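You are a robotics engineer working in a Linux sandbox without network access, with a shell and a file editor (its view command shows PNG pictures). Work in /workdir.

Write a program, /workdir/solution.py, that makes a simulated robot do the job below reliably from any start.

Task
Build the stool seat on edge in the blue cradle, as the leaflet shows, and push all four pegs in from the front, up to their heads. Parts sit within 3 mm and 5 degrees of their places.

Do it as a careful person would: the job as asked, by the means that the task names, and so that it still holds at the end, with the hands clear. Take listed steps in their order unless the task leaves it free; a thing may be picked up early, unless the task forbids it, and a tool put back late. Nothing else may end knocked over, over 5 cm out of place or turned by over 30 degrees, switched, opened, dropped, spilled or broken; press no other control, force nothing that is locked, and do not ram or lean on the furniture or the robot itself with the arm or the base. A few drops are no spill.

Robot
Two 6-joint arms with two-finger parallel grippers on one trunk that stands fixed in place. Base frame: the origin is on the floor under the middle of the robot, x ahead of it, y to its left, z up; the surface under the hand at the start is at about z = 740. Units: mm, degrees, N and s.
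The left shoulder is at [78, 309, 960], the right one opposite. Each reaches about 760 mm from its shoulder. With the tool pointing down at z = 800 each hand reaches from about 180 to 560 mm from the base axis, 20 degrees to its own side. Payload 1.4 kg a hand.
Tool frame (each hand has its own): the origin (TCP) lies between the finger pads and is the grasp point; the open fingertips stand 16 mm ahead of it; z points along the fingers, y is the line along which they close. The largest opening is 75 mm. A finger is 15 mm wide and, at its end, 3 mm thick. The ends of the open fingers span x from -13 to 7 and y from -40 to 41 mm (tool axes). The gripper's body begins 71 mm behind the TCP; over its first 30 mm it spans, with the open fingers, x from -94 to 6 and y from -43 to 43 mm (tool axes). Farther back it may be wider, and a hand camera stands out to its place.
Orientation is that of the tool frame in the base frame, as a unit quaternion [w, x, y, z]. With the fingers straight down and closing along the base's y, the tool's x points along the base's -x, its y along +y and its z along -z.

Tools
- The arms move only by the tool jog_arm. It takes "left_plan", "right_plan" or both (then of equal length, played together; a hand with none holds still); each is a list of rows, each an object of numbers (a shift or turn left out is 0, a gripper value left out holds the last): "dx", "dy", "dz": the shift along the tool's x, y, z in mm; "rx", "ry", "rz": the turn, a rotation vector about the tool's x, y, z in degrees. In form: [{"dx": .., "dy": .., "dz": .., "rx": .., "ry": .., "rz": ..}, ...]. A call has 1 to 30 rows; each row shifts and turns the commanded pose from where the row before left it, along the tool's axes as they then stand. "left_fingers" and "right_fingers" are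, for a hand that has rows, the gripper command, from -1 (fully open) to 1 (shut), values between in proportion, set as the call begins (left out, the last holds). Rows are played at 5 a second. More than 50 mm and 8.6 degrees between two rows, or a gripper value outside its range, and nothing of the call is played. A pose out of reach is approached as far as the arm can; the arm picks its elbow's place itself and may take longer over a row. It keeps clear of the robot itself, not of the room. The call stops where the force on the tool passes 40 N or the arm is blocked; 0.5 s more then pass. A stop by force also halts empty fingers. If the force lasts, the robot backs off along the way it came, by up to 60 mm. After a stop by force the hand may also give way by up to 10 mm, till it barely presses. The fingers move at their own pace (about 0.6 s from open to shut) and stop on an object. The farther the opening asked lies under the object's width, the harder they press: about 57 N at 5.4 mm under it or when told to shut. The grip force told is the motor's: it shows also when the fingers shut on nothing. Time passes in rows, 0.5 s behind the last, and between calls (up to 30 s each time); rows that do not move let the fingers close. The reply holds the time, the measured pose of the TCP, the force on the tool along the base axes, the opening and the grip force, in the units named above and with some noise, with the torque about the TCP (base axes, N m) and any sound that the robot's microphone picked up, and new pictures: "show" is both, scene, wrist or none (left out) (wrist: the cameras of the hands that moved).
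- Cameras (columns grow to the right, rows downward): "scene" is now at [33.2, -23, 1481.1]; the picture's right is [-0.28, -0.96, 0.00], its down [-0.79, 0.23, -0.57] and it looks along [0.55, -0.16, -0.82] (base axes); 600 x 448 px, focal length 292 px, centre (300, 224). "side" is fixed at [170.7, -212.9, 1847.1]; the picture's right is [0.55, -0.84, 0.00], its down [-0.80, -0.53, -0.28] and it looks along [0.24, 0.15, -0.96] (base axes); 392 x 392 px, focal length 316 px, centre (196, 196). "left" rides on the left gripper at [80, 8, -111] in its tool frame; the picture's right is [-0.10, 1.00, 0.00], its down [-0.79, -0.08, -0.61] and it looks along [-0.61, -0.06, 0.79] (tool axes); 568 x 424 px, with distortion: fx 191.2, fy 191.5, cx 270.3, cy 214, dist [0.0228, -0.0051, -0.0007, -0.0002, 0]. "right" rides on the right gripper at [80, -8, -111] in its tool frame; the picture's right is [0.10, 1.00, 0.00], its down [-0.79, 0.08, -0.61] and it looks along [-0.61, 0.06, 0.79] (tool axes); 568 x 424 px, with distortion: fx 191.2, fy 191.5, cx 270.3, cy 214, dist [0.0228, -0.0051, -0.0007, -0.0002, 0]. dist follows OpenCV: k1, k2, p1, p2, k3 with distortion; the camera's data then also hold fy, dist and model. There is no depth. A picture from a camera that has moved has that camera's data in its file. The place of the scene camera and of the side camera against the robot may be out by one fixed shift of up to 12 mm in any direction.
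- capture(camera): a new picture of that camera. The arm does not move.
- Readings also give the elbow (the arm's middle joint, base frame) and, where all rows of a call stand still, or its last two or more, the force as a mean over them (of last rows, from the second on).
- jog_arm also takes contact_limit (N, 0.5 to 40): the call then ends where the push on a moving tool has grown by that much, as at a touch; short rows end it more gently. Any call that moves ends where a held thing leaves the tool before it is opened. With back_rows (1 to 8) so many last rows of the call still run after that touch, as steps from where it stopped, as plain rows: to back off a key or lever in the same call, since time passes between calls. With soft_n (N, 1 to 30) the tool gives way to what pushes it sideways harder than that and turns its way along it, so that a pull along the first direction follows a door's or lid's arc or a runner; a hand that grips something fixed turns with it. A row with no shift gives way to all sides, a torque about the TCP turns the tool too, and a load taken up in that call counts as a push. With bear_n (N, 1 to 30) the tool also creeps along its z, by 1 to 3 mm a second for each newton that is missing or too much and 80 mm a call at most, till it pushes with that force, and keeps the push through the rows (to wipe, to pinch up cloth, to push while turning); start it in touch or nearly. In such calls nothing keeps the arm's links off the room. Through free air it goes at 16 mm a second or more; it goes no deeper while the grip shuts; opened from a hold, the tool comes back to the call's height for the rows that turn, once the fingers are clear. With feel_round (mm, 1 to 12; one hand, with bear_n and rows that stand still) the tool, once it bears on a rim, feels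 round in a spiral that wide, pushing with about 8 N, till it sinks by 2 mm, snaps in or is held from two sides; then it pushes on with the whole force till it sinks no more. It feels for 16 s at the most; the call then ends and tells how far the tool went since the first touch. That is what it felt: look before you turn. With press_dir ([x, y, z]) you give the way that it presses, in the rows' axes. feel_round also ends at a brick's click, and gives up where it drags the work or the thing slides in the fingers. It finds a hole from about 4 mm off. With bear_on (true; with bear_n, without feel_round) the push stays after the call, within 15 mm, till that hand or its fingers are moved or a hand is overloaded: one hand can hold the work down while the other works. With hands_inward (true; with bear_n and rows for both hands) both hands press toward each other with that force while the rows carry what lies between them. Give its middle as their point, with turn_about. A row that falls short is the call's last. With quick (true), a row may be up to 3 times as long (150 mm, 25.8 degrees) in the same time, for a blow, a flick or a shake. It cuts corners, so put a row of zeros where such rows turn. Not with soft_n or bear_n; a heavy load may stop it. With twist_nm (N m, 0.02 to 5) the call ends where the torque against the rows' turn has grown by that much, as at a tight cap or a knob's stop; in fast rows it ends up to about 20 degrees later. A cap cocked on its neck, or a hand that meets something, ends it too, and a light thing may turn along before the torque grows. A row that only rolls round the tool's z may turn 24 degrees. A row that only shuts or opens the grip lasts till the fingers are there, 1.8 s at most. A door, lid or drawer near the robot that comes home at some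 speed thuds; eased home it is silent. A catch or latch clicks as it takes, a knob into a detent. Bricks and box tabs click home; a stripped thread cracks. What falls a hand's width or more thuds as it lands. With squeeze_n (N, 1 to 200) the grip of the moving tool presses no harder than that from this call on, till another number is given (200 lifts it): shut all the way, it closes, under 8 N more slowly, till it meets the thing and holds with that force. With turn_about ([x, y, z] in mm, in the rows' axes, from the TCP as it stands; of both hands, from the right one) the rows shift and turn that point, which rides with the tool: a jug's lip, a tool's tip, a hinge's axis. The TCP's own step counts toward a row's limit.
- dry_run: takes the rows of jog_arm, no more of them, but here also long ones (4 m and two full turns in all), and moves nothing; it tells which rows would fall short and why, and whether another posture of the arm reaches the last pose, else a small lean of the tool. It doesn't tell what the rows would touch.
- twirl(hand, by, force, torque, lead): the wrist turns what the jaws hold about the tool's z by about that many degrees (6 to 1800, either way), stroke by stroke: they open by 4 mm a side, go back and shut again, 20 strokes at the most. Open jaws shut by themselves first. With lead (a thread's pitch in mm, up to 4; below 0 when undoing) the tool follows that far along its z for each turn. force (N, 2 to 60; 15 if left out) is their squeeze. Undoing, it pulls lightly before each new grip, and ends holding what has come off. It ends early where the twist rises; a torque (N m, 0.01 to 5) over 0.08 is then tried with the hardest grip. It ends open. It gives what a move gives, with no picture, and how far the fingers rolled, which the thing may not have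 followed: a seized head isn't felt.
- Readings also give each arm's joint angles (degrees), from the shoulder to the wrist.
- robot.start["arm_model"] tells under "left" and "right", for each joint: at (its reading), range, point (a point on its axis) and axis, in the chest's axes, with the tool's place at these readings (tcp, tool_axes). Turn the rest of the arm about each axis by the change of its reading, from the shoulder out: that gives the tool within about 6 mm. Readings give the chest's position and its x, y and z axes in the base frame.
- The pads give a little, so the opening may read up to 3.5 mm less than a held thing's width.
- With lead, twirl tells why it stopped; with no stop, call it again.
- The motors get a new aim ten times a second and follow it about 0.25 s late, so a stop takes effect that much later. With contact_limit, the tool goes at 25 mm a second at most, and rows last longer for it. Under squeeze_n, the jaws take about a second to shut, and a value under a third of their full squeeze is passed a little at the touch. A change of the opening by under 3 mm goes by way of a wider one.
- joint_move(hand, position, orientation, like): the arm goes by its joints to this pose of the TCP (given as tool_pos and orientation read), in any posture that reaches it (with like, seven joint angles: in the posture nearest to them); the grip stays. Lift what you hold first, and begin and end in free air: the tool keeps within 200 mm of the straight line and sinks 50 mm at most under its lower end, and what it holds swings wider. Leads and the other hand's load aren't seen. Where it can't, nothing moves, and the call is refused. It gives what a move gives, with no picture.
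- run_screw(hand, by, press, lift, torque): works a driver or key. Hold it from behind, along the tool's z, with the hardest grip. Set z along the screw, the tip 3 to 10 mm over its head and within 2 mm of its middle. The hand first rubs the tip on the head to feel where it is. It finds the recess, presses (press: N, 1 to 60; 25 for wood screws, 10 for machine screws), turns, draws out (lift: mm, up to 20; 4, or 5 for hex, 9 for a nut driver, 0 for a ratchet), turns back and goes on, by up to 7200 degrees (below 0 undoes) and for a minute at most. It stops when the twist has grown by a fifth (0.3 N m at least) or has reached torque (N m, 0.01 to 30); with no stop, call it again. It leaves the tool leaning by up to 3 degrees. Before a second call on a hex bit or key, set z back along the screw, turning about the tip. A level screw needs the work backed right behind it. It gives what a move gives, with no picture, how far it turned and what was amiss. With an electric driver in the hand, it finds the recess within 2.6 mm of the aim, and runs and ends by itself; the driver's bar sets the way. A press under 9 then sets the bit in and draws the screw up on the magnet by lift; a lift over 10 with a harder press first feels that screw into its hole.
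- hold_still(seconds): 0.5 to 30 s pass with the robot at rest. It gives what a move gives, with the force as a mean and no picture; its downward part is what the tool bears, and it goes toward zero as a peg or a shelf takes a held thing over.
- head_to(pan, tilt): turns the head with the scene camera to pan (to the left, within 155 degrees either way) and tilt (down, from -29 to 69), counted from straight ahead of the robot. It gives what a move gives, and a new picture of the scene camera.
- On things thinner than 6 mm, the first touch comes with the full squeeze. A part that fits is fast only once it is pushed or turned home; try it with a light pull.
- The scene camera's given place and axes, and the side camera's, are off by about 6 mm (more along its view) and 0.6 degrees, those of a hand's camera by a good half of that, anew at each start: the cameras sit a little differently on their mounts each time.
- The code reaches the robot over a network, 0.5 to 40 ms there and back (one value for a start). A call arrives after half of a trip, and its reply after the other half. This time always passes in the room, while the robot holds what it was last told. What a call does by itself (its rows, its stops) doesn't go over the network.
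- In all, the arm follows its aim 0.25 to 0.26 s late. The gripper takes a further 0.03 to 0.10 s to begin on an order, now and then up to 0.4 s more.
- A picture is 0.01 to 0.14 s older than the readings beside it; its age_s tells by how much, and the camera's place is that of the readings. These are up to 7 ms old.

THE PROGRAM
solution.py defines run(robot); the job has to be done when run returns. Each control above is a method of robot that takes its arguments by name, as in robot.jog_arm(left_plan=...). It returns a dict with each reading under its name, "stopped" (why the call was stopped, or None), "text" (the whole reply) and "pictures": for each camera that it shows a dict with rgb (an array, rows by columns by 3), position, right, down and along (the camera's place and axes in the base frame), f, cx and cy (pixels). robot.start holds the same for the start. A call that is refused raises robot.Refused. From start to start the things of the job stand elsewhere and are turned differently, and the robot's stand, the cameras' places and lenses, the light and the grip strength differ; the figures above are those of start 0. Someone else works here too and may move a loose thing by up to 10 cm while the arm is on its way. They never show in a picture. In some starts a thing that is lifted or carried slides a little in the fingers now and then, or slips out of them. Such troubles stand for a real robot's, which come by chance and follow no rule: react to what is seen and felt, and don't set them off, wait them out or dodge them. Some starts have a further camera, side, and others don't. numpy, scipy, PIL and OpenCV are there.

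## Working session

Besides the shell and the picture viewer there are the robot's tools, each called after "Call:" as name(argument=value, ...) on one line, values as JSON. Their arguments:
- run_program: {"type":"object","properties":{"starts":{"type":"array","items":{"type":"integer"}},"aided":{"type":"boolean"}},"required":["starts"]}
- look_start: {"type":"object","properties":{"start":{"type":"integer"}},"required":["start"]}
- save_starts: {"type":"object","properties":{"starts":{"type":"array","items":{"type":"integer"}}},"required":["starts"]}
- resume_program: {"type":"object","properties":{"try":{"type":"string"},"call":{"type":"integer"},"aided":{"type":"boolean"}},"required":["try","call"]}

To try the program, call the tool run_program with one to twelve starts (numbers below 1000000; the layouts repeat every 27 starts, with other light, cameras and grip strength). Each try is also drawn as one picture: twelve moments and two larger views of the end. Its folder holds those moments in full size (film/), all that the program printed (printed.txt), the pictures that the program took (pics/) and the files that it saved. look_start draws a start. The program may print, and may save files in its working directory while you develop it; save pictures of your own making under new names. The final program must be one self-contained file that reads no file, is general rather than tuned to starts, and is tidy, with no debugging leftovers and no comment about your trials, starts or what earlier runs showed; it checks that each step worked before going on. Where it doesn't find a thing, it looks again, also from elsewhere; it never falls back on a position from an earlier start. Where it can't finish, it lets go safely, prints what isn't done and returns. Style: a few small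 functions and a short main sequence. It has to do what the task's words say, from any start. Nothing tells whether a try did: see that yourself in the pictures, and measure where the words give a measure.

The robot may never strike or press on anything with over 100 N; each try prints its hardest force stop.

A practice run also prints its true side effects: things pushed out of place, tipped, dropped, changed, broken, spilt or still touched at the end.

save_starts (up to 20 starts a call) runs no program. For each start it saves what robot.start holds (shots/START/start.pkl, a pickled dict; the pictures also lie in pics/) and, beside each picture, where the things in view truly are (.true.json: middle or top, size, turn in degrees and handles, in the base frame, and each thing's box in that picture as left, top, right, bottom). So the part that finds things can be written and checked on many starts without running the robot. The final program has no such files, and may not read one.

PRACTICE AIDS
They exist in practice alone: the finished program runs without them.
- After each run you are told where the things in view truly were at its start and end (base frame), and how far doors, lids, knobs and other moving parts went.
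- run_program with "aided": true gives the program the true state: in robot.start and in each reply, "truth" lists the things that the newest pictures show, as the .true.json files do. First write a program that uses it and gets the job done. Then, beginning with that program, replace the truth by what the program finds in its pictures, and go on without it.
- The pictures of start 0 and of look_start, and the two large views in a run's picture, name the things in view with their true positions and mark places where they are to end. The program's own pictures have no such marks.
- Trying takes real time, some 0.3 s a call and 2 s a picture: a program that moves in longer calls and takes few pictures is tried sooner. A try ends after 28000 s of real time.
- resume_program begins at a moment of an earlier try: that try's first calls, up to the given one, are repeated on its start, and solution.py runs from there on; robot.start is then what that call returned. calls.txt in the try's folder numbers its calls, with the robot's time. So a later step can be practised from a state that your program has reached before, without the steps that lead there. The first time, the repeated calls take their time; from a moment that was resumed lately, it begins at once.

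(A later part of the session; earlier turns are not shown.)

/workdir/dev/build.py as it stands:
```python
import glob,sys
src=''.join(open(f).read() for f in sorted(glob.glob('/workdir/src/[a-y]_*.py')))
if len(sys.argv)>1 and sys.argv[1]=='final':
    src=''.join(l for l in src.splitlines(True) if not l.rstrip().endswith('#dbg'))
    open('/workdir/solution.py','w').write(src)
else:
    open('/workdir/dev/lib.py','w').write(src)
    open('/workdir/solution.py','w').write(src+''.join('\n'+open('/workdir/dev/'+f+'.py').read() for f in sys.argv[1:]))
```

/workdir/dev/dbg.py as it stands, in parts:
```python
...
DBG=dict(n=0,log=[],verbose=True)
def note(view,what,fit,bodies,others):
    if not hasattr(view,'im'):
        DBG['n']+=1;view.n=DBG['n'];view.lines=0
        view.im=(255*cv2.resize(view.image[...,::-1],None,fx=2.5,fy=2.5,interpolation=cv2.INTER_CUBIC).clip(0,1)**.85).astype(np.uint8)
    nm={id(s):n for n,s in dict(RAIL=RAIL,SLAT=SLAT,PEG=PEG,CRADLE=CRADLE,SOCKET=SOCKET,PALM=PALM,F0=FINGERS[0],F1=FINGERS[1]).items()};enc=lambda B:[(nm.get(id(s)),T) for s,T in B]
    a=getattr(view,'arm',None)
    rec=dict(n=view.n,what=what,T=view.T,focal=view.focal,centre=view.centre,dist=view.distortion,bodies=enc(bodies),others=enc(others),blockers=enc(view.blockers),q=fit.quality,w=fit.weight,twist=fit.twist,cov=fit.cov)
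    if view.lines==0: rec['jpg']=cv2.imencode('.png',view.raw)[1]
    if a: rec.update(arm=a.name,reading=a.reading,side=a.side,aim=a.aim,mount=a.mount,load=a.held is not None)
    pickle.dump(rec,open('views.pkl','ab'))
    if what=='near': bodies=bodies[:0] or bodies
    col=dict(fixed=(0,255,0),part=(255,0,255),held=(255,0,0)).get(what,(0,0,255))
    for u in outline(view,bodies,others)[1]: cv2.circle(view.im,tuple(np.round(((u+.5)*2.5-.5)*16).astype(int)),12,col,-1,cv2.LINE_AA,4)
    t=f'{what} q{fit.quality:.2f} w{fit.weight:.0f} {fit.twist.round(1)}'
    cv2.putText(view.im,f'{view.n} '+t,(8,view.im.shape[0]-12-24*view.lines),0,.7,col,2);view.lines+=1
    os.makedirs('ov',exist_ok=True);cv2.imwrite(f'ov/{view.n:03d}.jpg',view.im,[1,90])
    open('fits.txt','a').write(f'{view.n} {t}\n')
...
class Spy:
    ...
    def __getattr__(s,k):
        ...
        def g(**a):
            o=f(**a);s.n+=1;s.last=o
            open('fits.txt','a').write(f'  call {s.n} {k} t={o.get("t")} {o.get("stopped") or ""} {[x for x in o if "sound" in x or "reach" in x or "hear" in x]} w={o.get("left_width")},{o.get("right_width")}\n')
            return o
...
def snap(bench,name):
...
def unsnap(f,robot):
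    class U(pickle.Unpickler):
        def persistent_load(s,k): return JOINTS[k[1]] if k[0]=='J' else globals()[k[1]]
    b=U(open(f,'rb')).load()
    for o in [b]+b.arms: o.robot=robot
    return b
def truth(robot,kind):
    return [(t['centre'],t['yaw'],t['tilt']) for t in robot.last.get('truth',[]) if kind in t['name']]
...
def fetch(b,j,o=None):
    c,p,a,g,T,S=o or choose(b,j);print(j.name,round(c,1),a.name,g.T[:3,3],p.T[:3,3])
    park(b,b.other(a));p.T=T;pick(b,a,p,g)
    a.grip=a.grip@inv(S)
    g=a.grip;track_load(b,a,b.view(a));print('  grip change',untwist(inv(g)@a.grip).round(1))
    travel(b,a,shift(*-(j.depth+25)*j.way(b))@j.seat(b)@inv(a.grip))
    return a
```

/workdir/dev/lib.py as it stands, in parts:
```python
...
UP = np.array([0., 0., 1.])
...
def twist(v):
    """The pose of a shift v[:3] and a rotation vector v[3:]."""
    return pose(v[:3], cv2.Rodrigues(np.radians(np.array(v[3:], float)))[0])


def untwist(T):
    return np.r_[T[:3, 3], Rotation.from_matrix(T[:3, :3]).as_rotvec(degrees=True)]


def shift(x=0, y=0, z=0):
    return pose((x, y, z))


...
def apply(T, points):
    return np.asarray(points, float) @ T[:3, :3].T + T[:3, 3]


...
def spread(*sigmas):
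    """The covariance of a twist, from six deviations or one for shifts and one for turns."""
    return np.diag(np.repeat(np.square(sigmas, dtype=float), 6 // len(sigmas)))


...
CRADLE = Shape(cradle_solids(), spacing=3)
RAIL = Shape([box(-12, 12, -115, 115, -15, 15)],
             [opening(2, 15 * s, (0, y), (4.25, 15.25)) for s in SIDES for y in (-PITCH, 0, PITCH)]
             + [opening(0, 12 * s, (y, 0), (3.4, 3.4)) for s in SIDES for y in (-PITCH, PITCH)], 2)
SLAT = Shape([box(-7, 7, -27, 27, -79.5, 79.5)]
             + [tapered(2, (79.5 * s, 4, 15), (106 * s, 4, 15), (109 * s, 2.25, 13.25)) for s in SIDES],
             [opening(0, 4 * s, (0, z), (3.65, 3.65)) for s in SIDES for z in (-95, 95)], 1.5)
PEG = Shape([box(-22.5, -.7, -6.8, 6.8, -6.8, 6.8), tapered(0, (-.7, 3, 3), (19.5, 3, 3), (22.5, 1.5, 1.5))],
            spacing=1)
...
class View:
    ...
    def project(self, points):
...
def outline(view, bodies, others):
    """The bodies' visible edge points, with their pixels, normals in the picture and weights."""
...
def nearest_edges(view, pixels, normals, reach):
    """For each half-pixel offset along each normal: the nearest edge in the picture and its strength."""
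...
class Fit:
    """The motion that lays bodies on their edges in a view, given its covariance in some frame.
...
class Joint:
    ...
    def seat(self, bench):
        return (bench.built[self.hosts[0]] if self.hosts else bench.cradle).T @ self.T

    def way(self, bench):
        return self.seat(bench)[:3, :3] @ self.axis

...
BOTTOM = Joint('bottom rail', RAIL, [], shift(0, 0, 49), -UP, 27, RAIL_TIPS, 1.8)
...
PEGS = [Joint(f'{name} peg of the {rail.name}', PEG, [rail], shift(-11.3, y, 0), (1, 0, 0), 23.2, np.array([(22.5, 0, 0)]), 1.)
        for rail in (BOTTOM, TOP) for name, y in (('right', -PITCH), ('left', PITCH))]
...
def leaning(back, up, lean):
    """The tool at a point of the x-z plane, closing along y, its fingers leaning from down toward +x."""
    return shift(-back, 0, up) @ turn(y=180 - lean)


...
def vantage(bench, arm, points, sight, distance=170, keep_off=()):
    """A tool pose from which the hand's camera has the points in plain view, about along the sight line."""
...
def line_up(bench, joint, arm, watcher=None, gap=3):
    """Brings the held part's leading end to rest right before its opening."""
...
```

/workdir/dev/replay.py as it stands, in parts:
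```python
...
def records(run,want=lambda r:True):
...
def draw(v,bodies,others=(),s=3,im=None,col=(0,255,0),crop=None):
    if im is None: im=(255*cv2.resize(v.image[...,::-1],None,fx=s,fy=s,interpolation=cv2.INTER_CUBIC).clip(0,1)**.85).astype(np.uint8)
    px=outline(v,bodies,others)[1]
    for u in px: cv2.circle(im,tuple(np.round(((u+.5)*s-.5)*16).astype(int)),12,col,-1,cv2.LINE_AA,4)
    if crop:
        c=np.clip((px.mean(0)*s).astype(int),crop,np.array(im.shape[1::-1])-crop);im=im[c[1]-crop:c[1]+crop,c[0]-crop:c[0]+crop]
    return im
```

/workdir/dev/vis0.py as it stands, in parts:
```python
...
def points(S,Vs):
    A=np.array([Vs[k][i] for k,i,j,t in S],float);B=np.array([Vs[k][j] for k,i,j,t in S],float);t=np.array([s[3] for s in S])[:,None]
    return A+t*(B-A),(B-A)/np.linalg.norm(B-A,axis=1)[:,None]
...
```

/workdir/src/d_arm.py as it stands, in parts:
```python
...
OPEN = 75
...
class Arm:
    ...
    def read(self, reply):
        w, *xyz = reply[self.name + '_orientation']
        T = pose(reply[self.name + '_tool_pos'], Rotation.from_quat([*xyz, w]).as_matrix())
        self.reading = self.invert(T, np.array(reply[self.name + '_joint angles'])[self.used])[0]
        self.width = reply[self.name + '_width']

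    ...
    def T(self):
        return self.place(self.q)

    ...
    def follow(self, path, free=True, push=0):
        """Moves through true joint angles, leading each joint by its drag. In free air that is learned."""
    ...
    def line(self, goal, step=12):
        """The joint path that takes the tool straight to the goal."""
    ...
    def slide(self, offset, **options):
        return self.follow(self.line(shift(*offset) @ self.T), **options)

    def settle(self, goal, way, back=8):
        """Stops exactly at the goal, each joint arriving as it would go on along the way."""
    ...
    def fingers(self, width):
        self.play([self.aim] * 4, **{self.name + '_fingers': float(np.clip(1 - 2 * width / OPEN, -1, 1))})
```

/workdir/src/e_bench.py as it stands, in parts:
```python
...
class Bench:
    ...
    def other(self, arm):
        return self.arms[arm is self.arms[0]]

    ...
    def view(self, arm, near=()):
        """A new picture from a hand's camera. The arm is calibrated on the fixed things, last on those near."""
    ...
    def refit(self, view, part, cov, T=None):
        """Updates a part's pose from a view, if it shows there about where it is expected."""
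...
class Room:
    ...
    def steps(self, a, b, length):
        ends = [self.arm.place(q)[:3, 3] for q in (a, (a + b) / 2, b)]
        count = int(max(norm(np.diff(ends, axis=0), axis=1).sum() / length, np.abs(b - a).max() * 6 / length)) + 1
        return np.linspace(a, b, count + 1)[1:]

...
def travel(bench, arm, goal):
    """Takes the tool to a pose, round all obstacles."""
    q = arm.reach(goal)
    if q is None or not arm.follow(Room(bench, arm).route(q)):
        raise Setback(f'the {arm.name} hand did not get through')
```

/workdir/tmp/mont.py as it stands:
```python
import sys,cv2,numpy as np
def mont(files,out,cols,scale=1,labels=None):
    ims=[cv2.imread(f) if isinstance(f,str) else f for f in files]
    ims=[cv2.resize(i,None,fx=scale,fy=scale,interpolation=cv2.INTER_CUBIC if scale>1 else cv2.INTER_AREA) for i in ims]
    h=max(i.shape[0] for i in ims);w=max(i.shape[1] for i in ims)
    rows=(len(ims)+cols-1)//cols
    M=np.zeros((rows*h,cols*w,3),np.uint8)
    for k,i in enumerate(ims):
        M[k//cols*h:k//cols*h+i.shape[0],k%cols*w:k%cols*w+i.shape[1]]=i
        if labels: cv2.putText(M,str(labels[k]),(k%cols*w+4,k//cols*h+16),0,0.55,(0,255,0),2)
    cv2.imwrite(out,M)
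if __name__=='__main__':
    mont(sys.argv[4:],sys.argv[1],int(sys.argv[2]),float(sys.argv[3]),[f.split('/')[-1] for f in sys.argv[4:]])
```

View /workdir/tmp/m.png

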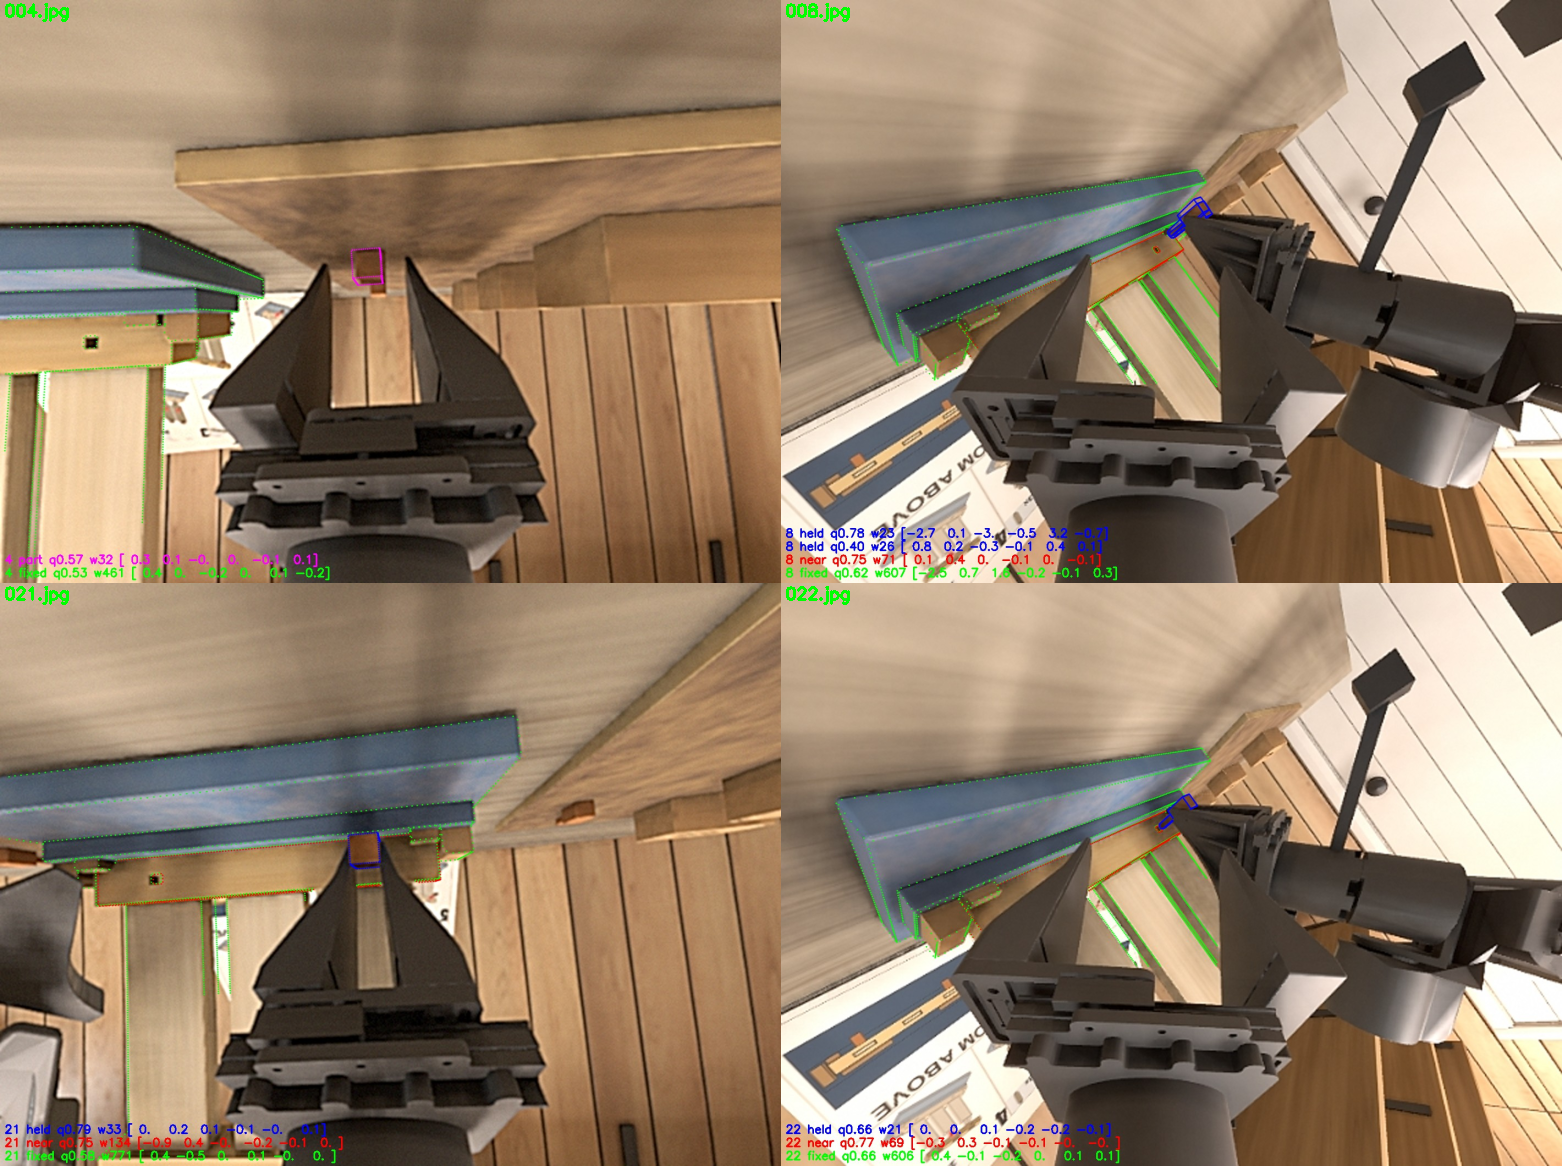

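```bash
cd /workdir && tail -1 runs/015_start1/calls.txt
cat > dev/x6.py <<'E'
def run(robot):
    robot=Spy(robot);b=unsnap('/workdir/runs/015_start1/snap_pushed.pkl',robot)
    j=PEGS[1];a,w=b.arms;way=j.way(b);p=a.held;p.T=a.T@a.grip;a.held=None;b.built[j]=p
    def look():
        near=[b.built[BOTTOM]];del b.built[j];v=b.view(w,near);b.built[j]=p
        b.refit(v,p,spread(4,.3,.3,1,1,1));print(untwist(inv(j.seat(b))@p.T).round(1),robot.last['left_ft_force'],[t for t in truth(robot,'peg')+truth(robot,'rail') if t[0][2]>770],[(k,v) for k,v in robot.last.items() if 'sound' in k])
    a.fingers(a.width+12);look();a.slide(-35*way);a.fingers(0);look()
    P=j.seat(b)@leaning(22.5+16.3,12,45)
    a.settle(shift(*-12*way)@P,way);look()
    snap(b,'prod')
    for d in(6,6,6,6,6):
        a.follow(a.line(shift(*d*way)@a.T,3),free=False);print(robot.last['text'][-200:] if 'click' in robot.last['text'] else '',untwist(inv(P)@a.T).round(1));look()
    a.slide(-25*way);look()
    snap(b,'home')
E
python3 dev/build.py dbg x6
```

```text
255 462.9 s jog_arm
```

Call:
resume_program(try="015_start1", call=255, aided=true)

```text
start 1: the program ran to its end; ended at 488 s after 19 calls; force stops 0; side effects: none; picture: runs/016_start1/film.png
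truly, at the start (base frame, mm): seat slat middle [431.0, 316.0, 859.0], turned -83.0 degrees; seat slat middle [511.0, 326.0, 859.0], turned -83.0 degrees; seat slat middle [590.0, 335.0, 859.0], turned -83.0 degrees; mortised rail middle [481.0, -316.0, 764.0], turned -13.0 degrees; square peg middle [474.0, 211.0, 756.0], turned -83.0 degrees; square peg middle [448.0, -237.0, 756.0], turned -103.0 degrees; mortised rail middle [514.0, -384.0, 764.0], turned -22.0 degrees; square peg middle [573.0, 222.0, 756.0], turned -83.0 degrees; square peg middle [546.0, -258.0, 756.0], turned -103.0 degrees; seat cradle middle [507.0, -20.0, 770.0], turned -90.0 degrees; parts board middle [482.0, -311.0, 744.0], turned -103.0 degrees; parts board middle [516.0, 281.0, 759.0], turned -83.0 degrees
truly, at the end (base frame, mm): seat slat middle [508.0, -20.0, 884.0], turned -90.0 degrees; seat slat middle [508.0, -92.0, 884.0], turned -90.0 degrees; seat slat middle [508.0, 52.0, 884.0], turned -90.0 degrees; mortised rail middle [508.0, -21.0, 979.0], turned 90.0 degrees; square peg middle [496.0, 51.0, 789.0], turned -89.0 degrees; square peg middle [448.0, -237.0, 756.0], turned -103.0 degrees; mortised rail middle [508.0, -20.0, 789.0], turned 90.0 degrees; square peg middle [573.0, 222.0, 756.0], turned -83.0 degrees; square peg middle [546.0, -258.0, 756.0], turned -103.0 degrees; seat cradle middle [507.0, -20.0, 770.0], turned -90.0 degrees; parts board middle [482.0, -311.0, 744.0], turned -103.0 degrees; parts board middle [515.0, 281.0, 759.0], turned -83.0 degrees; seat leaflet middle [788.0, -52.0, 873.0], turned -93.0 degrees
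[-4.1  0.   0.3  1.   0.9 -0.4] [0.0, -0.1, 0.4] [([493.0, 52.0, 789.0], -92.0, 92), ([513.0, -21.0, 979.0], 89.0, 2), ([508.0, -20.0, 789.0], 90.0, 1)] []
[-3.7  0.   0.4  1.   1.  -0.5] [5.5, -4.0, -3.5] [([493.0, 52.0, 789.0], -92.0, 92), ([508.0, -21.0, 979.0], 90.0, 0), ([507.0, -20.0, 789.0], 90.0, 0)] []
[-4.1  0.   0.4  1.   1.  -0.6] [-7.3, 4.1, 2.1] [([493.0, 52.0, 789.0], -92.0, 92), ([508.0, -21.0, 979.0], 90.0, 0), ([507.0, -20.0, 789.0], 90.0, 0)] []
SNAP prod call 7
 [-0.9 -2.  -6.3  0.4 -0.5 -0.3]
[-4.3  0.   0.3  1.   0.9 -0.8] [-7.2, 4.2, 3.3] [([493.0, 52.0, 789.0], -91.0, 92), ([508.0, -21.0, 979.0], 90.0, 0), ([507.0, -20.0, 789.0], 90.0, 0)] []
 [-5.6 -3.4 -4.7  0.4 -0.4 -0.2]
[-1.5 -0.   0.2  1.   0.7 -0.8] [-7.4, 4.9, 1.8] [([495.0, 52.0, 789.0], -89.0, 92), ([508.0, -21.0, 979.0], 90.0, 0), ([507.0, -20.0, 789.0], 90.0, 0)] []
 [-7.  -4.1 -3.7  0.4  0.4  0.5]
[ 1.  -0.1  0.1  1.1  0.6 -0.7] [-9.3, 3.6, 3.2] [([496.0, 51.0, 789.0], -89.0, 92), ([508.0, -21.0, 979.0], 90.0, 0), ([508.0, -20.0, 789.0], 90.0, 0)] []
 [-7.3 -4.1 -3.7  0.3  1.2  1.5]
[ 1.  -0.1 -0.   1.1  0.4 -0.7] [-9.3, 4.4, 4.9] [([496.0, 51.0, 789.0], -89.0, 92), ([508.0, -21.0, 979.0], 90.0, 0), ([508.0, -20.0, 789.0], 90.0, 0)] []
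 [-7.7 -4.1 -3.7  0.2  2.1  2.2]
[ 0.6 -0.1 -0.1  1.2  0.2 -0.7] [-9.6, 4.6, 4.4] [([496.0, 51.0, 789.0], -89.0, 92), ([508.0, -21.0, 979.0], 90.0, 0), ([508.0, -20.0, 789.0], 90.0, 0)] []
[-0.9 -0.1 -0.1  1.3  0.1 -0.7] [6.5, -4.4, -2.8] [([496.0, 51.0, 789.0], -89.0, 92), ([508.0, -21.0, 979.0], 90.0, 0), ([508.0, -20.0, 789.0], 90.0, 0)] []
SNAP home call 19
```

```bash
cd /workdir && python3 - <<'E'
import sys;sys.path[:0]=['dev','tmp']
from replay import *
R=records('015_start1',lambda r:r['n'] in(31,32) and r['what']=='held')
ims=[]
for r in R:
    v=r['view'];bl=v.blockers;v.blockers=[]
    ims.append(draw(v,bl[:3],s=2.5))
    print(r['bodies'][0][1][:3,3],bl[0][1].round(2),bl[3][1].round(2))
cv2.imwrite('tmp/m.png',np.vstack(ims)[::1])
cv2.imwrite('tmp/m.png',ims[1])
E
```

```text
[491.59  52.16 789.74] [[ -0.68   0.03   0.73 475.09]
 [  0.03   1.    -0.01  52.24]
 [ -0.73   0.02  -0.68 799.43]
 [  0.     0.     0.     1.  ]] [[ -0.8   -0.52   0.3  417.72]
 [ -0.06   0.57   0.82 -73.96]
 [ -0.6    0.64  -0.48 822.61]
 [  0.     0.     0.     1.  ]]
[491.87  52.06 789.44] [[ -0.68   0.03   0.73 475.09]
 [  0.03   1.    -0.01  52.24]
 [ -0.73   0.02  -0.68 799.43]
 [  0.     0.     0.     1.  ]] [[ -0.8   -0.52   0.3  417.76]
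 [ -0.06   0.57   0.82 -73.95]
 [ -0.6    0.64  -0.48 822.51]
 [  0.     0.     0.     1.  ]]
```

View /workdir/tmp/m.png

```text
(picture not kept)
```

```bash
cd /workdir && ls runs/015_start1/film && python3 - <<'E'
import cv2
im=cv2.imread('runs/015_start1/film.png');print(im.shape)
cv2.imwrite('tmp/m2.png',im[600:])
E
```

```text
00_334s.png
01_351s.png
02_351s.png
03_371s.png
04_391s.png
05_391s.png
06_414s.png
07_414s.png
08_436s.png
09_460s.png
10_460s.png
11_463s.png
(1000, 1280, 3)
```

View /workdir/tmp/m2.png

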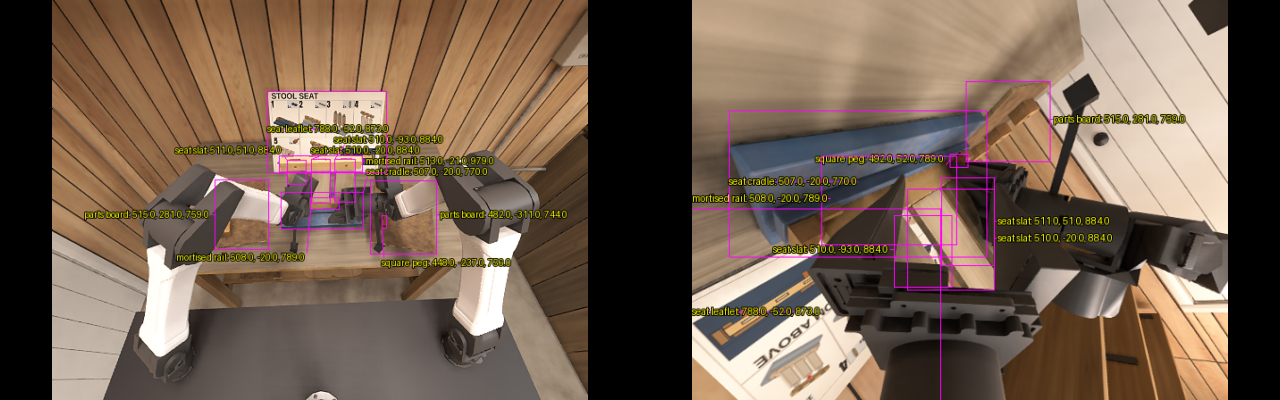

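```bash
cd /workdir && tail -1 runs/016_start1/calls.txt
cat > dev/x7.py <<'E'
def run(robot):
    robot=Spy(robot);b=unsnap('/workdir/runs/016_start1/snap_home.pkl',robot)
    b.built[PEGS[1]].T=PEGS[1].seat(b)
    j=PEGS[2];a=fetch(b,j);w=b.other(a);seat=j.seat(b)
    side=np.sign((w.pivots[0]-seat[:3,3])@seat[:3,1])
    V=vantage(b,w,apply(a.T@a.grip,[(5,0,0),(20,0,0),(45,0,0)]),seat[:3,0]*.6-side*seat[:3,1]-.3*UP,160);print(V)
    w.fingers(OPEN);travel(b,w,V)
    snap(b,'peg')
    line_up(b,j,a,w);way=j.way(b)
    snap(b,'lined')
    for d in(5,5,5,5,5):
        a.follow(a.line(shift(*d*way)@a.T,3),free=False)
        b.view(w);print('push',(a.T@a.grip)[:3,3].round(1),robot.last[a.name+'_ft_force'],[t for t in truth(robot,'peg')+truth(robot,'rail')+truth(robot,'cradle') if t[0][2]>765])
    snap(b,'pushed')
E
python3 dev/build.py dbg x7
```

```text
274 487.9 s jog_arm
```

Call:
resume_program(try="016_start1", call=274, aided=true)

```text
start 1: the program crashed; ended at 509 s after 10 calls; force stops 0; side effects: seat kit r is still touched; picture: runs/017_start1/film.png
truly, at the start (base frame, mm): seat slat middle [431.0, 316.0, 859.0], turned -83.0 degrees; seat slat middle [511.0, 326.0, 859.0], turned -83.0 degrees; seat slat middle [590.0, 335.0, 859.0], turned -83.0 degrees; mortised rail middle [481.0, -316.0, 764.0], turned -13.0 degrees; square peg middle [474.0, 211.0, 756.0], turned -83.0 degrees; square peg middle [448.0, -237.0, 756.0], turned -103.0 degrees; mortised rail middle [514.0, -384.0, 764.0], turned -22.0 degrees; square peg middle [573.0, 222.0, 756.0], turned -83.0 degrees; square peg middle [546.0, -258.0, 756.0], turned -103.0 degrees; seat cradle middle [507.0, -20.0, 770.0], turned -90.0 degrees; parts board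 middle [482.0, -311.0, 744.0], turned -103.0 degrees; parts board middle [516.0, 281.0, 759.0], turned -83.0 degrees
truly, at the end (base frame, mm): seat slat middle [508.0, -20.0, 884.0], turned -90.0 degrees; seat slat middle [508.0, -92.0, 884.0], turned -90.0 degrees; seat slat middle [508.0, 52.0, 884.0], turned -90.0 degrees; mortised rail middle [508.0, -21.0, 979.0], turned 90.0 degrees; square peg middle [496.0, 51.0, 789.0], turned -89.0 degrees; square peg middle [452.0, -231.0, 756.0], turned -97.0 degrees; mortised rail middle [508.0, -20.0, 789.0], turned 90.0 degrees; square peg middle [573.0, 222.0, 756.0], turned -83.0 degrees; square peg middle [546.0, -258.0, 756.0], turned -103.0 degrees; parts board middle [483.0, -311.0, 744.0], turned -103.0 degrees; seat cradle middle [507.0, -20.0, 770.0], turned -90.0 degrees; seat leaflet middle [788.0, -52.0, 873.0], turned -93.0 degrees; parts board middle [515.0, 281.0, 759.0], turned -83.0 degrees
right peg of the top rail 0.7 right [-22.    0.    9.5] [ 448. -237.  756.]
  miss [-4.5 -0.5 -0.3  0.1 -1.1  0. ]
Traceback (most recent call last):
  File "solution.py", line 1009, in run
    j=PEGS[2];a=fetch(b,j);w=b.other(a);seat=j.seat(b)
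                ~~~~~^^^^^
  File "solution.py", line 1000, in fetch
    park(b,b.other(a));p.T=T;pick(b,a,p,g)
                             ~~~~^^^^^^^^^
  File "solution.py", line 873, in pick
    close_on(bench, arm, part, grasp, way_in(part.T, grasp, part.shape))
    ~~~~~~~~^^^^^^^^^^^^^^^^^^^^^^^^^^^^^^^^^^^^^^^^^^^^^^^^^^^^^^^^^^^^
  File "solution.py", line 854, in close_on
    sight(bench, arm, part, spread(.8, .3))
    ~~~~~^^^^^^^^^^^^^^^^^^^^^^^^^^^^^^^^^^
  File "solution.py", line 839, in sight
    raise Setback('the part is not where it was')
<run_path>.Setback: the part is not where it was
```

```bash
cd /workdir && cut -c1-150 runs/017_start1/fits.txt | grep -v call; python3 - <<'E'
import sys;sys.path[:0]=['dev','tmp']
from replay import *
R=records('017_start1',lambda r:r['what']=='part')
ims=[]
for r in R:
    v=r['view'];ims.append(draw(v,r['bodies'],s=5,crop=250))
    print(r['bodies'][0][1][:3,3],v.T[:3,3],r['blockers'][3][1][:3,3])
for r in R:
    v=r['view'];ims.append(draw(v,r['bodies'],s=5,crop=250,col=(0,0,0),im=None) if 0 else cv2.resize(v.raw[...,::-1],(500,373)))
mont(ims,'tmp/m.png',4,.8)
E
```

```text
     l e=[ 0.01 -0.66  0.1   0.01  0.04 -0.23] side=[-1 -1 -1  1 -1 -1] run=[78.6 27.1 20.  79.3 25.8 59.6] -> [-0.8 -0.3  2.4]
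     r e=[-0.17  0.45  0.47 -0.38 -0.08 -0.09] side=[ 1 -1  1  1  1  1] run=[ 2.2 24.8  8.2 23.9 66.3 10.6] -> [-2.4 -1.8 -4.4]
1 fixed q0.66 w1045 [ 0.6 -1.9 -1.5  0.2  0.4  0.3]
1 part q0.81 w36 [ 5.3  1.1 -2.8  0.3 -0.4 -0.3]
     r e=[-0.05  0.14 -0.43  0.07  0.03 -0.58] side=[-1  1  1 -1  1 -1] run=[ 0.5 11.4  3.7 16.8  0.1  0.6] -> [ 2.3 -0.   1. ]
2 fixed q0.59 w711 [ 0.   0.8 -1.5 -0.6  0.1 -0.3]
2 part q0.71 w36 [ 0.1 -0.8  2.2 -0.  -0.4  0.2]
     r e=[-0.09 -0.5  -0.06 -0.23  0.18 -0.3 ] side=[-1  1  1 -1  1 -1] run=[ 0.8  9.5  0.8 12.1  0.8  0.8] -> [ 2.9 -0.3  3.8]
3 fixed q0.56 w521 [-0.2  1.6 -0.4 -0.6  0.2 -0.1]
3 part q0.47 w26 [-0.2 -0.4  0.4 -0.2  0.2 -0.1]
     r e=[ 0.25 -0.18  0.01 -1.01  0.25 -0.02] side=[-1  1  1 -1  1 -1] run=[0.8 2.1 0.8 2.2 0.8 0.8] -> [3.6 2.1 3.4]
4 fixed q0.56 w525 [ 0.2 -0.1 -0.4 -0.1  0.1 -0.1]
4 part q0.43 w29 [ 0.8  0.5  1.2  0.1  0.  -0. ]
[ 453.41 -237.16  753.25] [ 291.53 -210.15  877.45] [ 424.8  -230.41  851.87]
[ 453.27 -237.96  755.41] [ 300.41 -212.31  824.77] [ 434.06 -234.31  802.91]
[ 452.96 -238.28  755.85] [ 299.9  -213.5   787.36] [ 434.18 -234.4   768.51]
[ 453.89 -237.98  757.09] [ 301.19 -210.55  786.85] [ 435.62 -230.83  768.37]
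```

View /workdir/tmp/m.png

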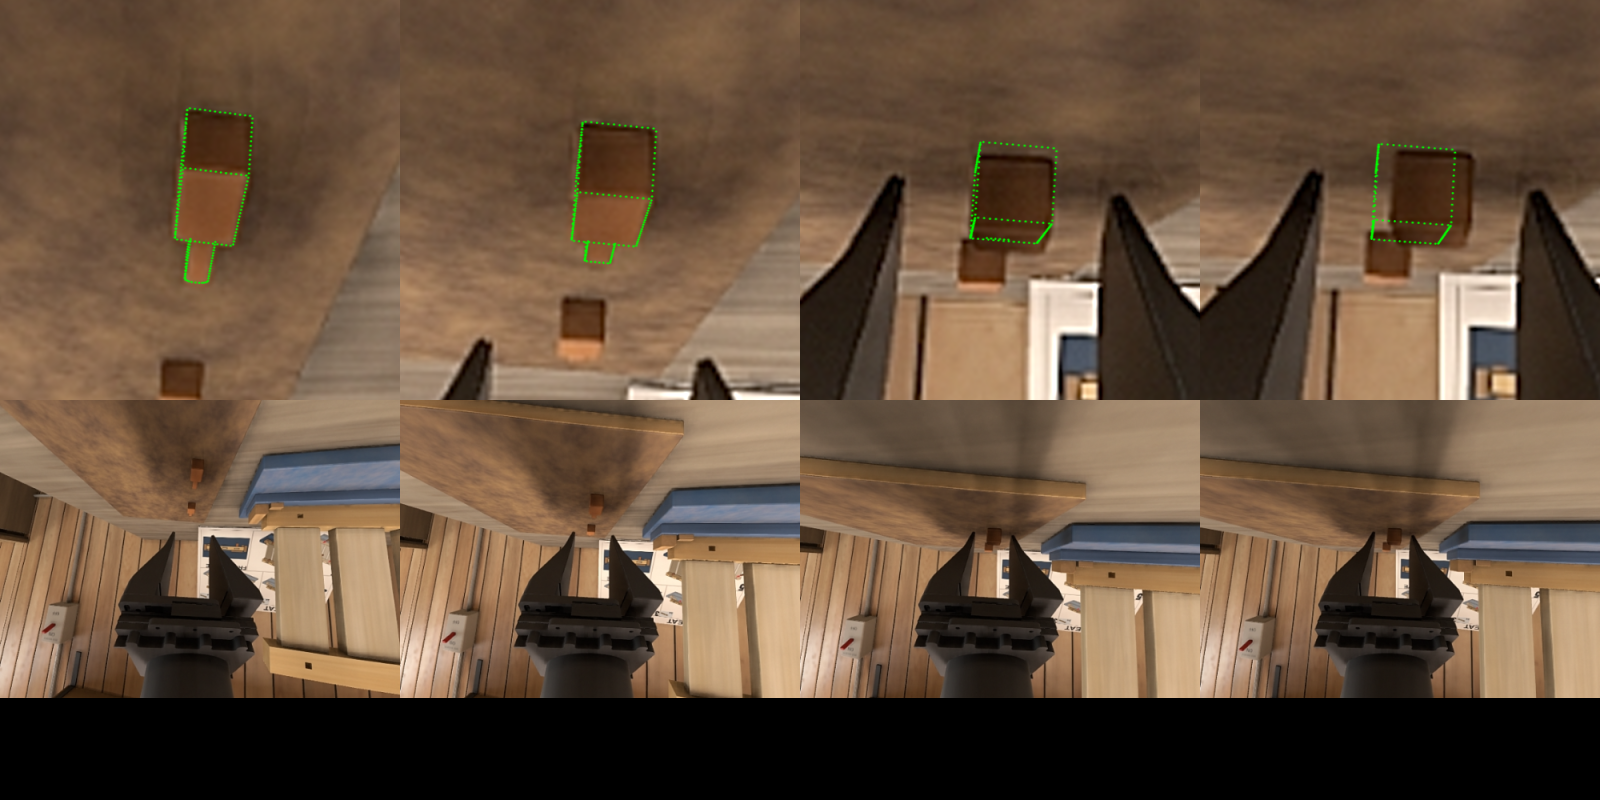

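```bash
cd /workdir && python3 - <<'E'
s=open('dev/dbg.py').read()
s=s.replace("    pickle.dump(rec,open('views.pkl','ab'))","    rec['truth']=DBG.get('truth')\n    pickle.dump(rec,open('views.pkl','ab'))")
s=s.replace("o=f(**a);s.n+=1;s.last=o","o=f(**a);s.n+=1;s.last=o;DBG['truth']=[(t['name'],t['centre'],t['yaw'],t['tilt']) for t in o.get('truth') or []]")
open('dev/dbg.py','w').write(s)
E
cat > tmp/edges.py <<'E'
import sys;sys.path[:0]=['dev','tmp']
from replay import *
import scipy.sparse as sp, scipy.sparse.linalg as spl
R=[]
for run in sys.argv[1:]:
    rr=records(run,lambda r:r['what']=='fixed' and r['w']>300 and len(r['bodies'])>=3)
    last=None
    for r in rr:
        key=r['view'].T[:3,3]
        if all(norm(key-x['view'].T[:3,3])>15 for x in R): R.append(r)
print(len(R))
C=R[0]['bodies'][0][1]
SHP=[CRADLE,RAIL,SLAT];base={id(CRADLE):0,id(RAIL):1000,id(SLAT):2000,id(PEG):3000}
off=np.zeros((4000,3));pos=[np.eye(4) for r in R]
for r in R:
    r['bodies']=[(CRADLE,C),(RAIL,C@shift(.5,0,49))]+[(SLAT,C@shift(.5,y,144)) for y in(0,-72,72)][:len(r['bodies'])-2]+([(RAIL,C@shift(.5,-.3,239))] if len(r['bodies'])>5 else [])
    f=Fit(r['view'],r['bodies'],r['view'].T,spread(2,.5),r['others']);r['view'].T=inv(f.move)@r['view'].T
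for it in range(6):
    A=[];bv=[];st={}
    rows=0;I=[];Jc=[];V=[]
    for k,r in enumerate(R):
        v=r['view'];B=r['bodies'];eye=v.T[:3,3]
        for bi,(shape,T) in enumerate(B):
            pts,px,nr,w=outline(v,[(shape,T)],B[:bi]+B[bi+1:]+r['others'])
            if len(pts)<2: continue
            idx=cKDTree(apply(T,shape.points)).query(pts)[1];e=shape.edge[idx]+base[id(shape)]
            pts=pts+off[e]@T[:3,:3].T;px=v.project(pts)
            place,s=nearest_edges(v,px,nr,4);m=place[:,8];s=s[:,8]
            G=np.stack([((v.project(pts+.01*d)-px)*nr).sum(1)*100 for d in np.eye(3)],1)
            Jp=np.c_[G,np.radians(np.cross(pts-eye,G))]
            width=[1.5,1.2,1,.8,.7,.7][it];ww=np.sqrt(w*s/(1+(m/width)**2)**2)/width*(np.abs(m)<5)
            for ee,a,b_ in zip(e,w,w*s/(1+(m/.6)**2)): st.setdefault(ee,np.zeros(2));st[ee]+=(a,b_)
            n=len(pts);rr=rows+np.arange(n);rows+=n
            for c in range(6): I.append(rr);Jc.append(np.full(n,12000+6*k+c));V.append(Jp[:,c]*ww)
            GL=G@T[:3,:3]
            for c in range(3): I.append(rr);Jc.append(3*e+c);V.append(GL[:,c]*ww)
            bv.append(np.where(ww>0,m,0)*ww)
    A=sp.csr_matrix((np.concatenate(V),(np.concatenate(I),np.concatenate(Jc))),(rows,12000+6*len(R)));bv=np.concatenate(bv)
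    pri=np.r_[np.full(3000,1/1.**2),np.full(9000,1/.05**2),np.full(6*len(R),.01)]
    x=spl.spsolve((A.T@A+sp.diags(pri)).tocsc(),A.T@bv-pri*np.r_[off.ravel(),np.zeros(6*len(R))])
    off+=x[:12000].reshape(-1,3)
    for k,r in enumerate(R):
        E=shift(*r['view'].T[:3,3]);r['view'].T=inv(E@twist(x[12000+6*k:12006+6*k])@inv(E))@r['view'].T
    print(it,sum(v[1] for v in st.values())/sum(v[0] for v in st.values()))
for e in sorted(st):
    if st[e][0]>(25 if e<1000 else 150):
        sh=SHP[e//1000];p=sh.points[sh.edge==e%1000];d=sh.steps[sh.edge==e%1000][0];ax=np.argmax(np.abs(d))
        print(e,'xyz'[ax],p.mean(0).round(1),'->',(p.mean(0)+off[e]).round(1),f'w{st[e][0]:.0f} q{st[e][1]/st[e][0]:.2f}')
E
python3 tmp/edges.py 012_start1 013_start1 014_start1 015_start1 016_start1 017_start1
```

```text
26
0 0.6118045678108861
1 0.658972522175339
2 0.6791071931977799
3 0.6902991604154313
4 0.6993674350682271
5 0.7064209903709232
0 z [ -70.7 -140.    13. ] -> [ -70.3 -139.9   13. ] w41 q0.38
1 y [-70.7   0.    4.8] -> [-70.   -0.1   3.6] w811 q0.80
2 y [-70.7   0.   21.2] -> [-70.8   0.   20.7] w810 q0.56
3 z [-70.7 140.   13. ] -> [-69.5 140.2  13. ] w45 q0.72
4 x [  -2.2 -140.     4.8] -> [  -2.2 -139.6    3.1] w201 q0.87
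5 x [  -2.2 -140.    21.2] -> [  -2.2 -140.    19.5] w235 q0.82
7 x [ -2.2 140.    4.8] -> [ -2.2 140.4   3.8] w150 q0.72
9 x [ -2.2 140.   21.2] -> [ -2.2 140.1  19.5] w197 q0.78
10 y [66.3  0.  21.2] -> [66.8  0.  20.5] w70 q0.70
12 z [ -24.1 -135.    27.5] -> [ -23.6 -134.7   27.5] w47 q0.70
13 y [-24.1   0.   21.2] -> [-23.7   0.   20.4] w998 q0.86
14 y [-24.1   0.   33.8] -> [-24.   0.  33.] w858 q0.83
15 z [-24.1 135.   27.5] -> [-23.5 135.1  27.5] w37 q0.74
16 x [   2.1 -135.    21.2] -> [   2.1 -134.5   20.5] w60 q0.93
17 x [   2.1 -135.    33.8] -> [   2.1 -135.2   33.4] w25 q0.71
19 x [  2.1 135.   21.2] -> [  2.1 135.2  21.4] w42 q0.86
32 y [ 23.6 -75.6  60.1] -> [ 23.6 -75.6  59.6] w69 q0.73
39 y [ -19.6 -125.4   33.8] -> [ -19.5 -125.5   33.7] w41 q0.74
40 z [ -19.6 -134.1   42. ] -> [ -20. -133.   42.] w59 q0.64
41 y [ -19.6 -127.4   50.3] -> [ -20.1 -127.5   49.7] w40 q0.81
42 z [ -19.6 -116.8   40.6] -> [ -20.1 -115.8   40.6] w41 q0.72
47 x [   0.3 -134.1   50.3] -> [   0.3 -133.4   50.2] w101 q0.79
48 z [  20.2 -134.1   42. ] -> [  19.8 -132.9   42.1] w33 q0.90
55 z [-22.6 -98.8  37.4] -> [-23.1 -98.   37.5] w29 q0.81
62 y [ -22.6 -107.    41.1] -> [ -23.2 -107.    40.8] w47 q0.73
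63 z [ -22.6 -115.2   37.4] -> [ -23.4 -114.3   37.4] w28 q0.78
64 y [ -14.8 -107.    41.1] -> [ -15.3 -107.    41.3] w44 q0.89
77 y [23.6 75.6 60.1] -> [22.6 75.6 60.3] w96 q0.80
85 z [-19.6 134.1  42. ] -> [-17.8 134.4  42.1] w49 q0.72
86 y [-19.6 127.4  50.3] -> [-19.7 127.4  49.7] w28 q0.87
87 z [-19.6 116.8  40.6] -> [-18.3 116.4  40.5] w31 q0.44
92 x [  0.3 134.1  50.3] -> [  0.3 133.6  50. ] w82 q0.76
95 y [ 20.2 127.4  50.3] -> [ 19.6 127.5  50.2] w38 q0.71
107 y [-22.6 107.   41.1] -> [-23.  107.   40.7] w31 q0.84
1001 y [-12.   0. -15.] -> [-11.9   0.  -14.8] w971 q0.90
1002 y [-12.   0.  15.] -> [-12.2   0.   14.9] w1285 q0.74
1010 y [12.  0. 15.] -> [12.  0. 15.] w400 q0.69
2000 z [ -7. -27.   0.] -> [ -6.8 -26.9  -0. ] w2219 q0.64
2001 y [ -7.    0.  -79.5] -> [ -7.    0.  -79.5] w689 q0.76
2002 y [-7.   0.  79.5] -> [-7.   0.  79.5] w283 q0.57
2003 z [-7. 27.  0.] -> [-6.7 26.8 -0. ] w2036 q0.71
2006 z [  7. -27.   0.] -> [  6.8 -26.7   0. ] w733 q0.57
2011 z [ 7. 27.  0.] -> [ 6.8 26.6 -0. ] w1231 q0.57
2036 z [ -4.  -15.   92.8] -> [ -4.  -15.   92.7] w159 q0.66
```

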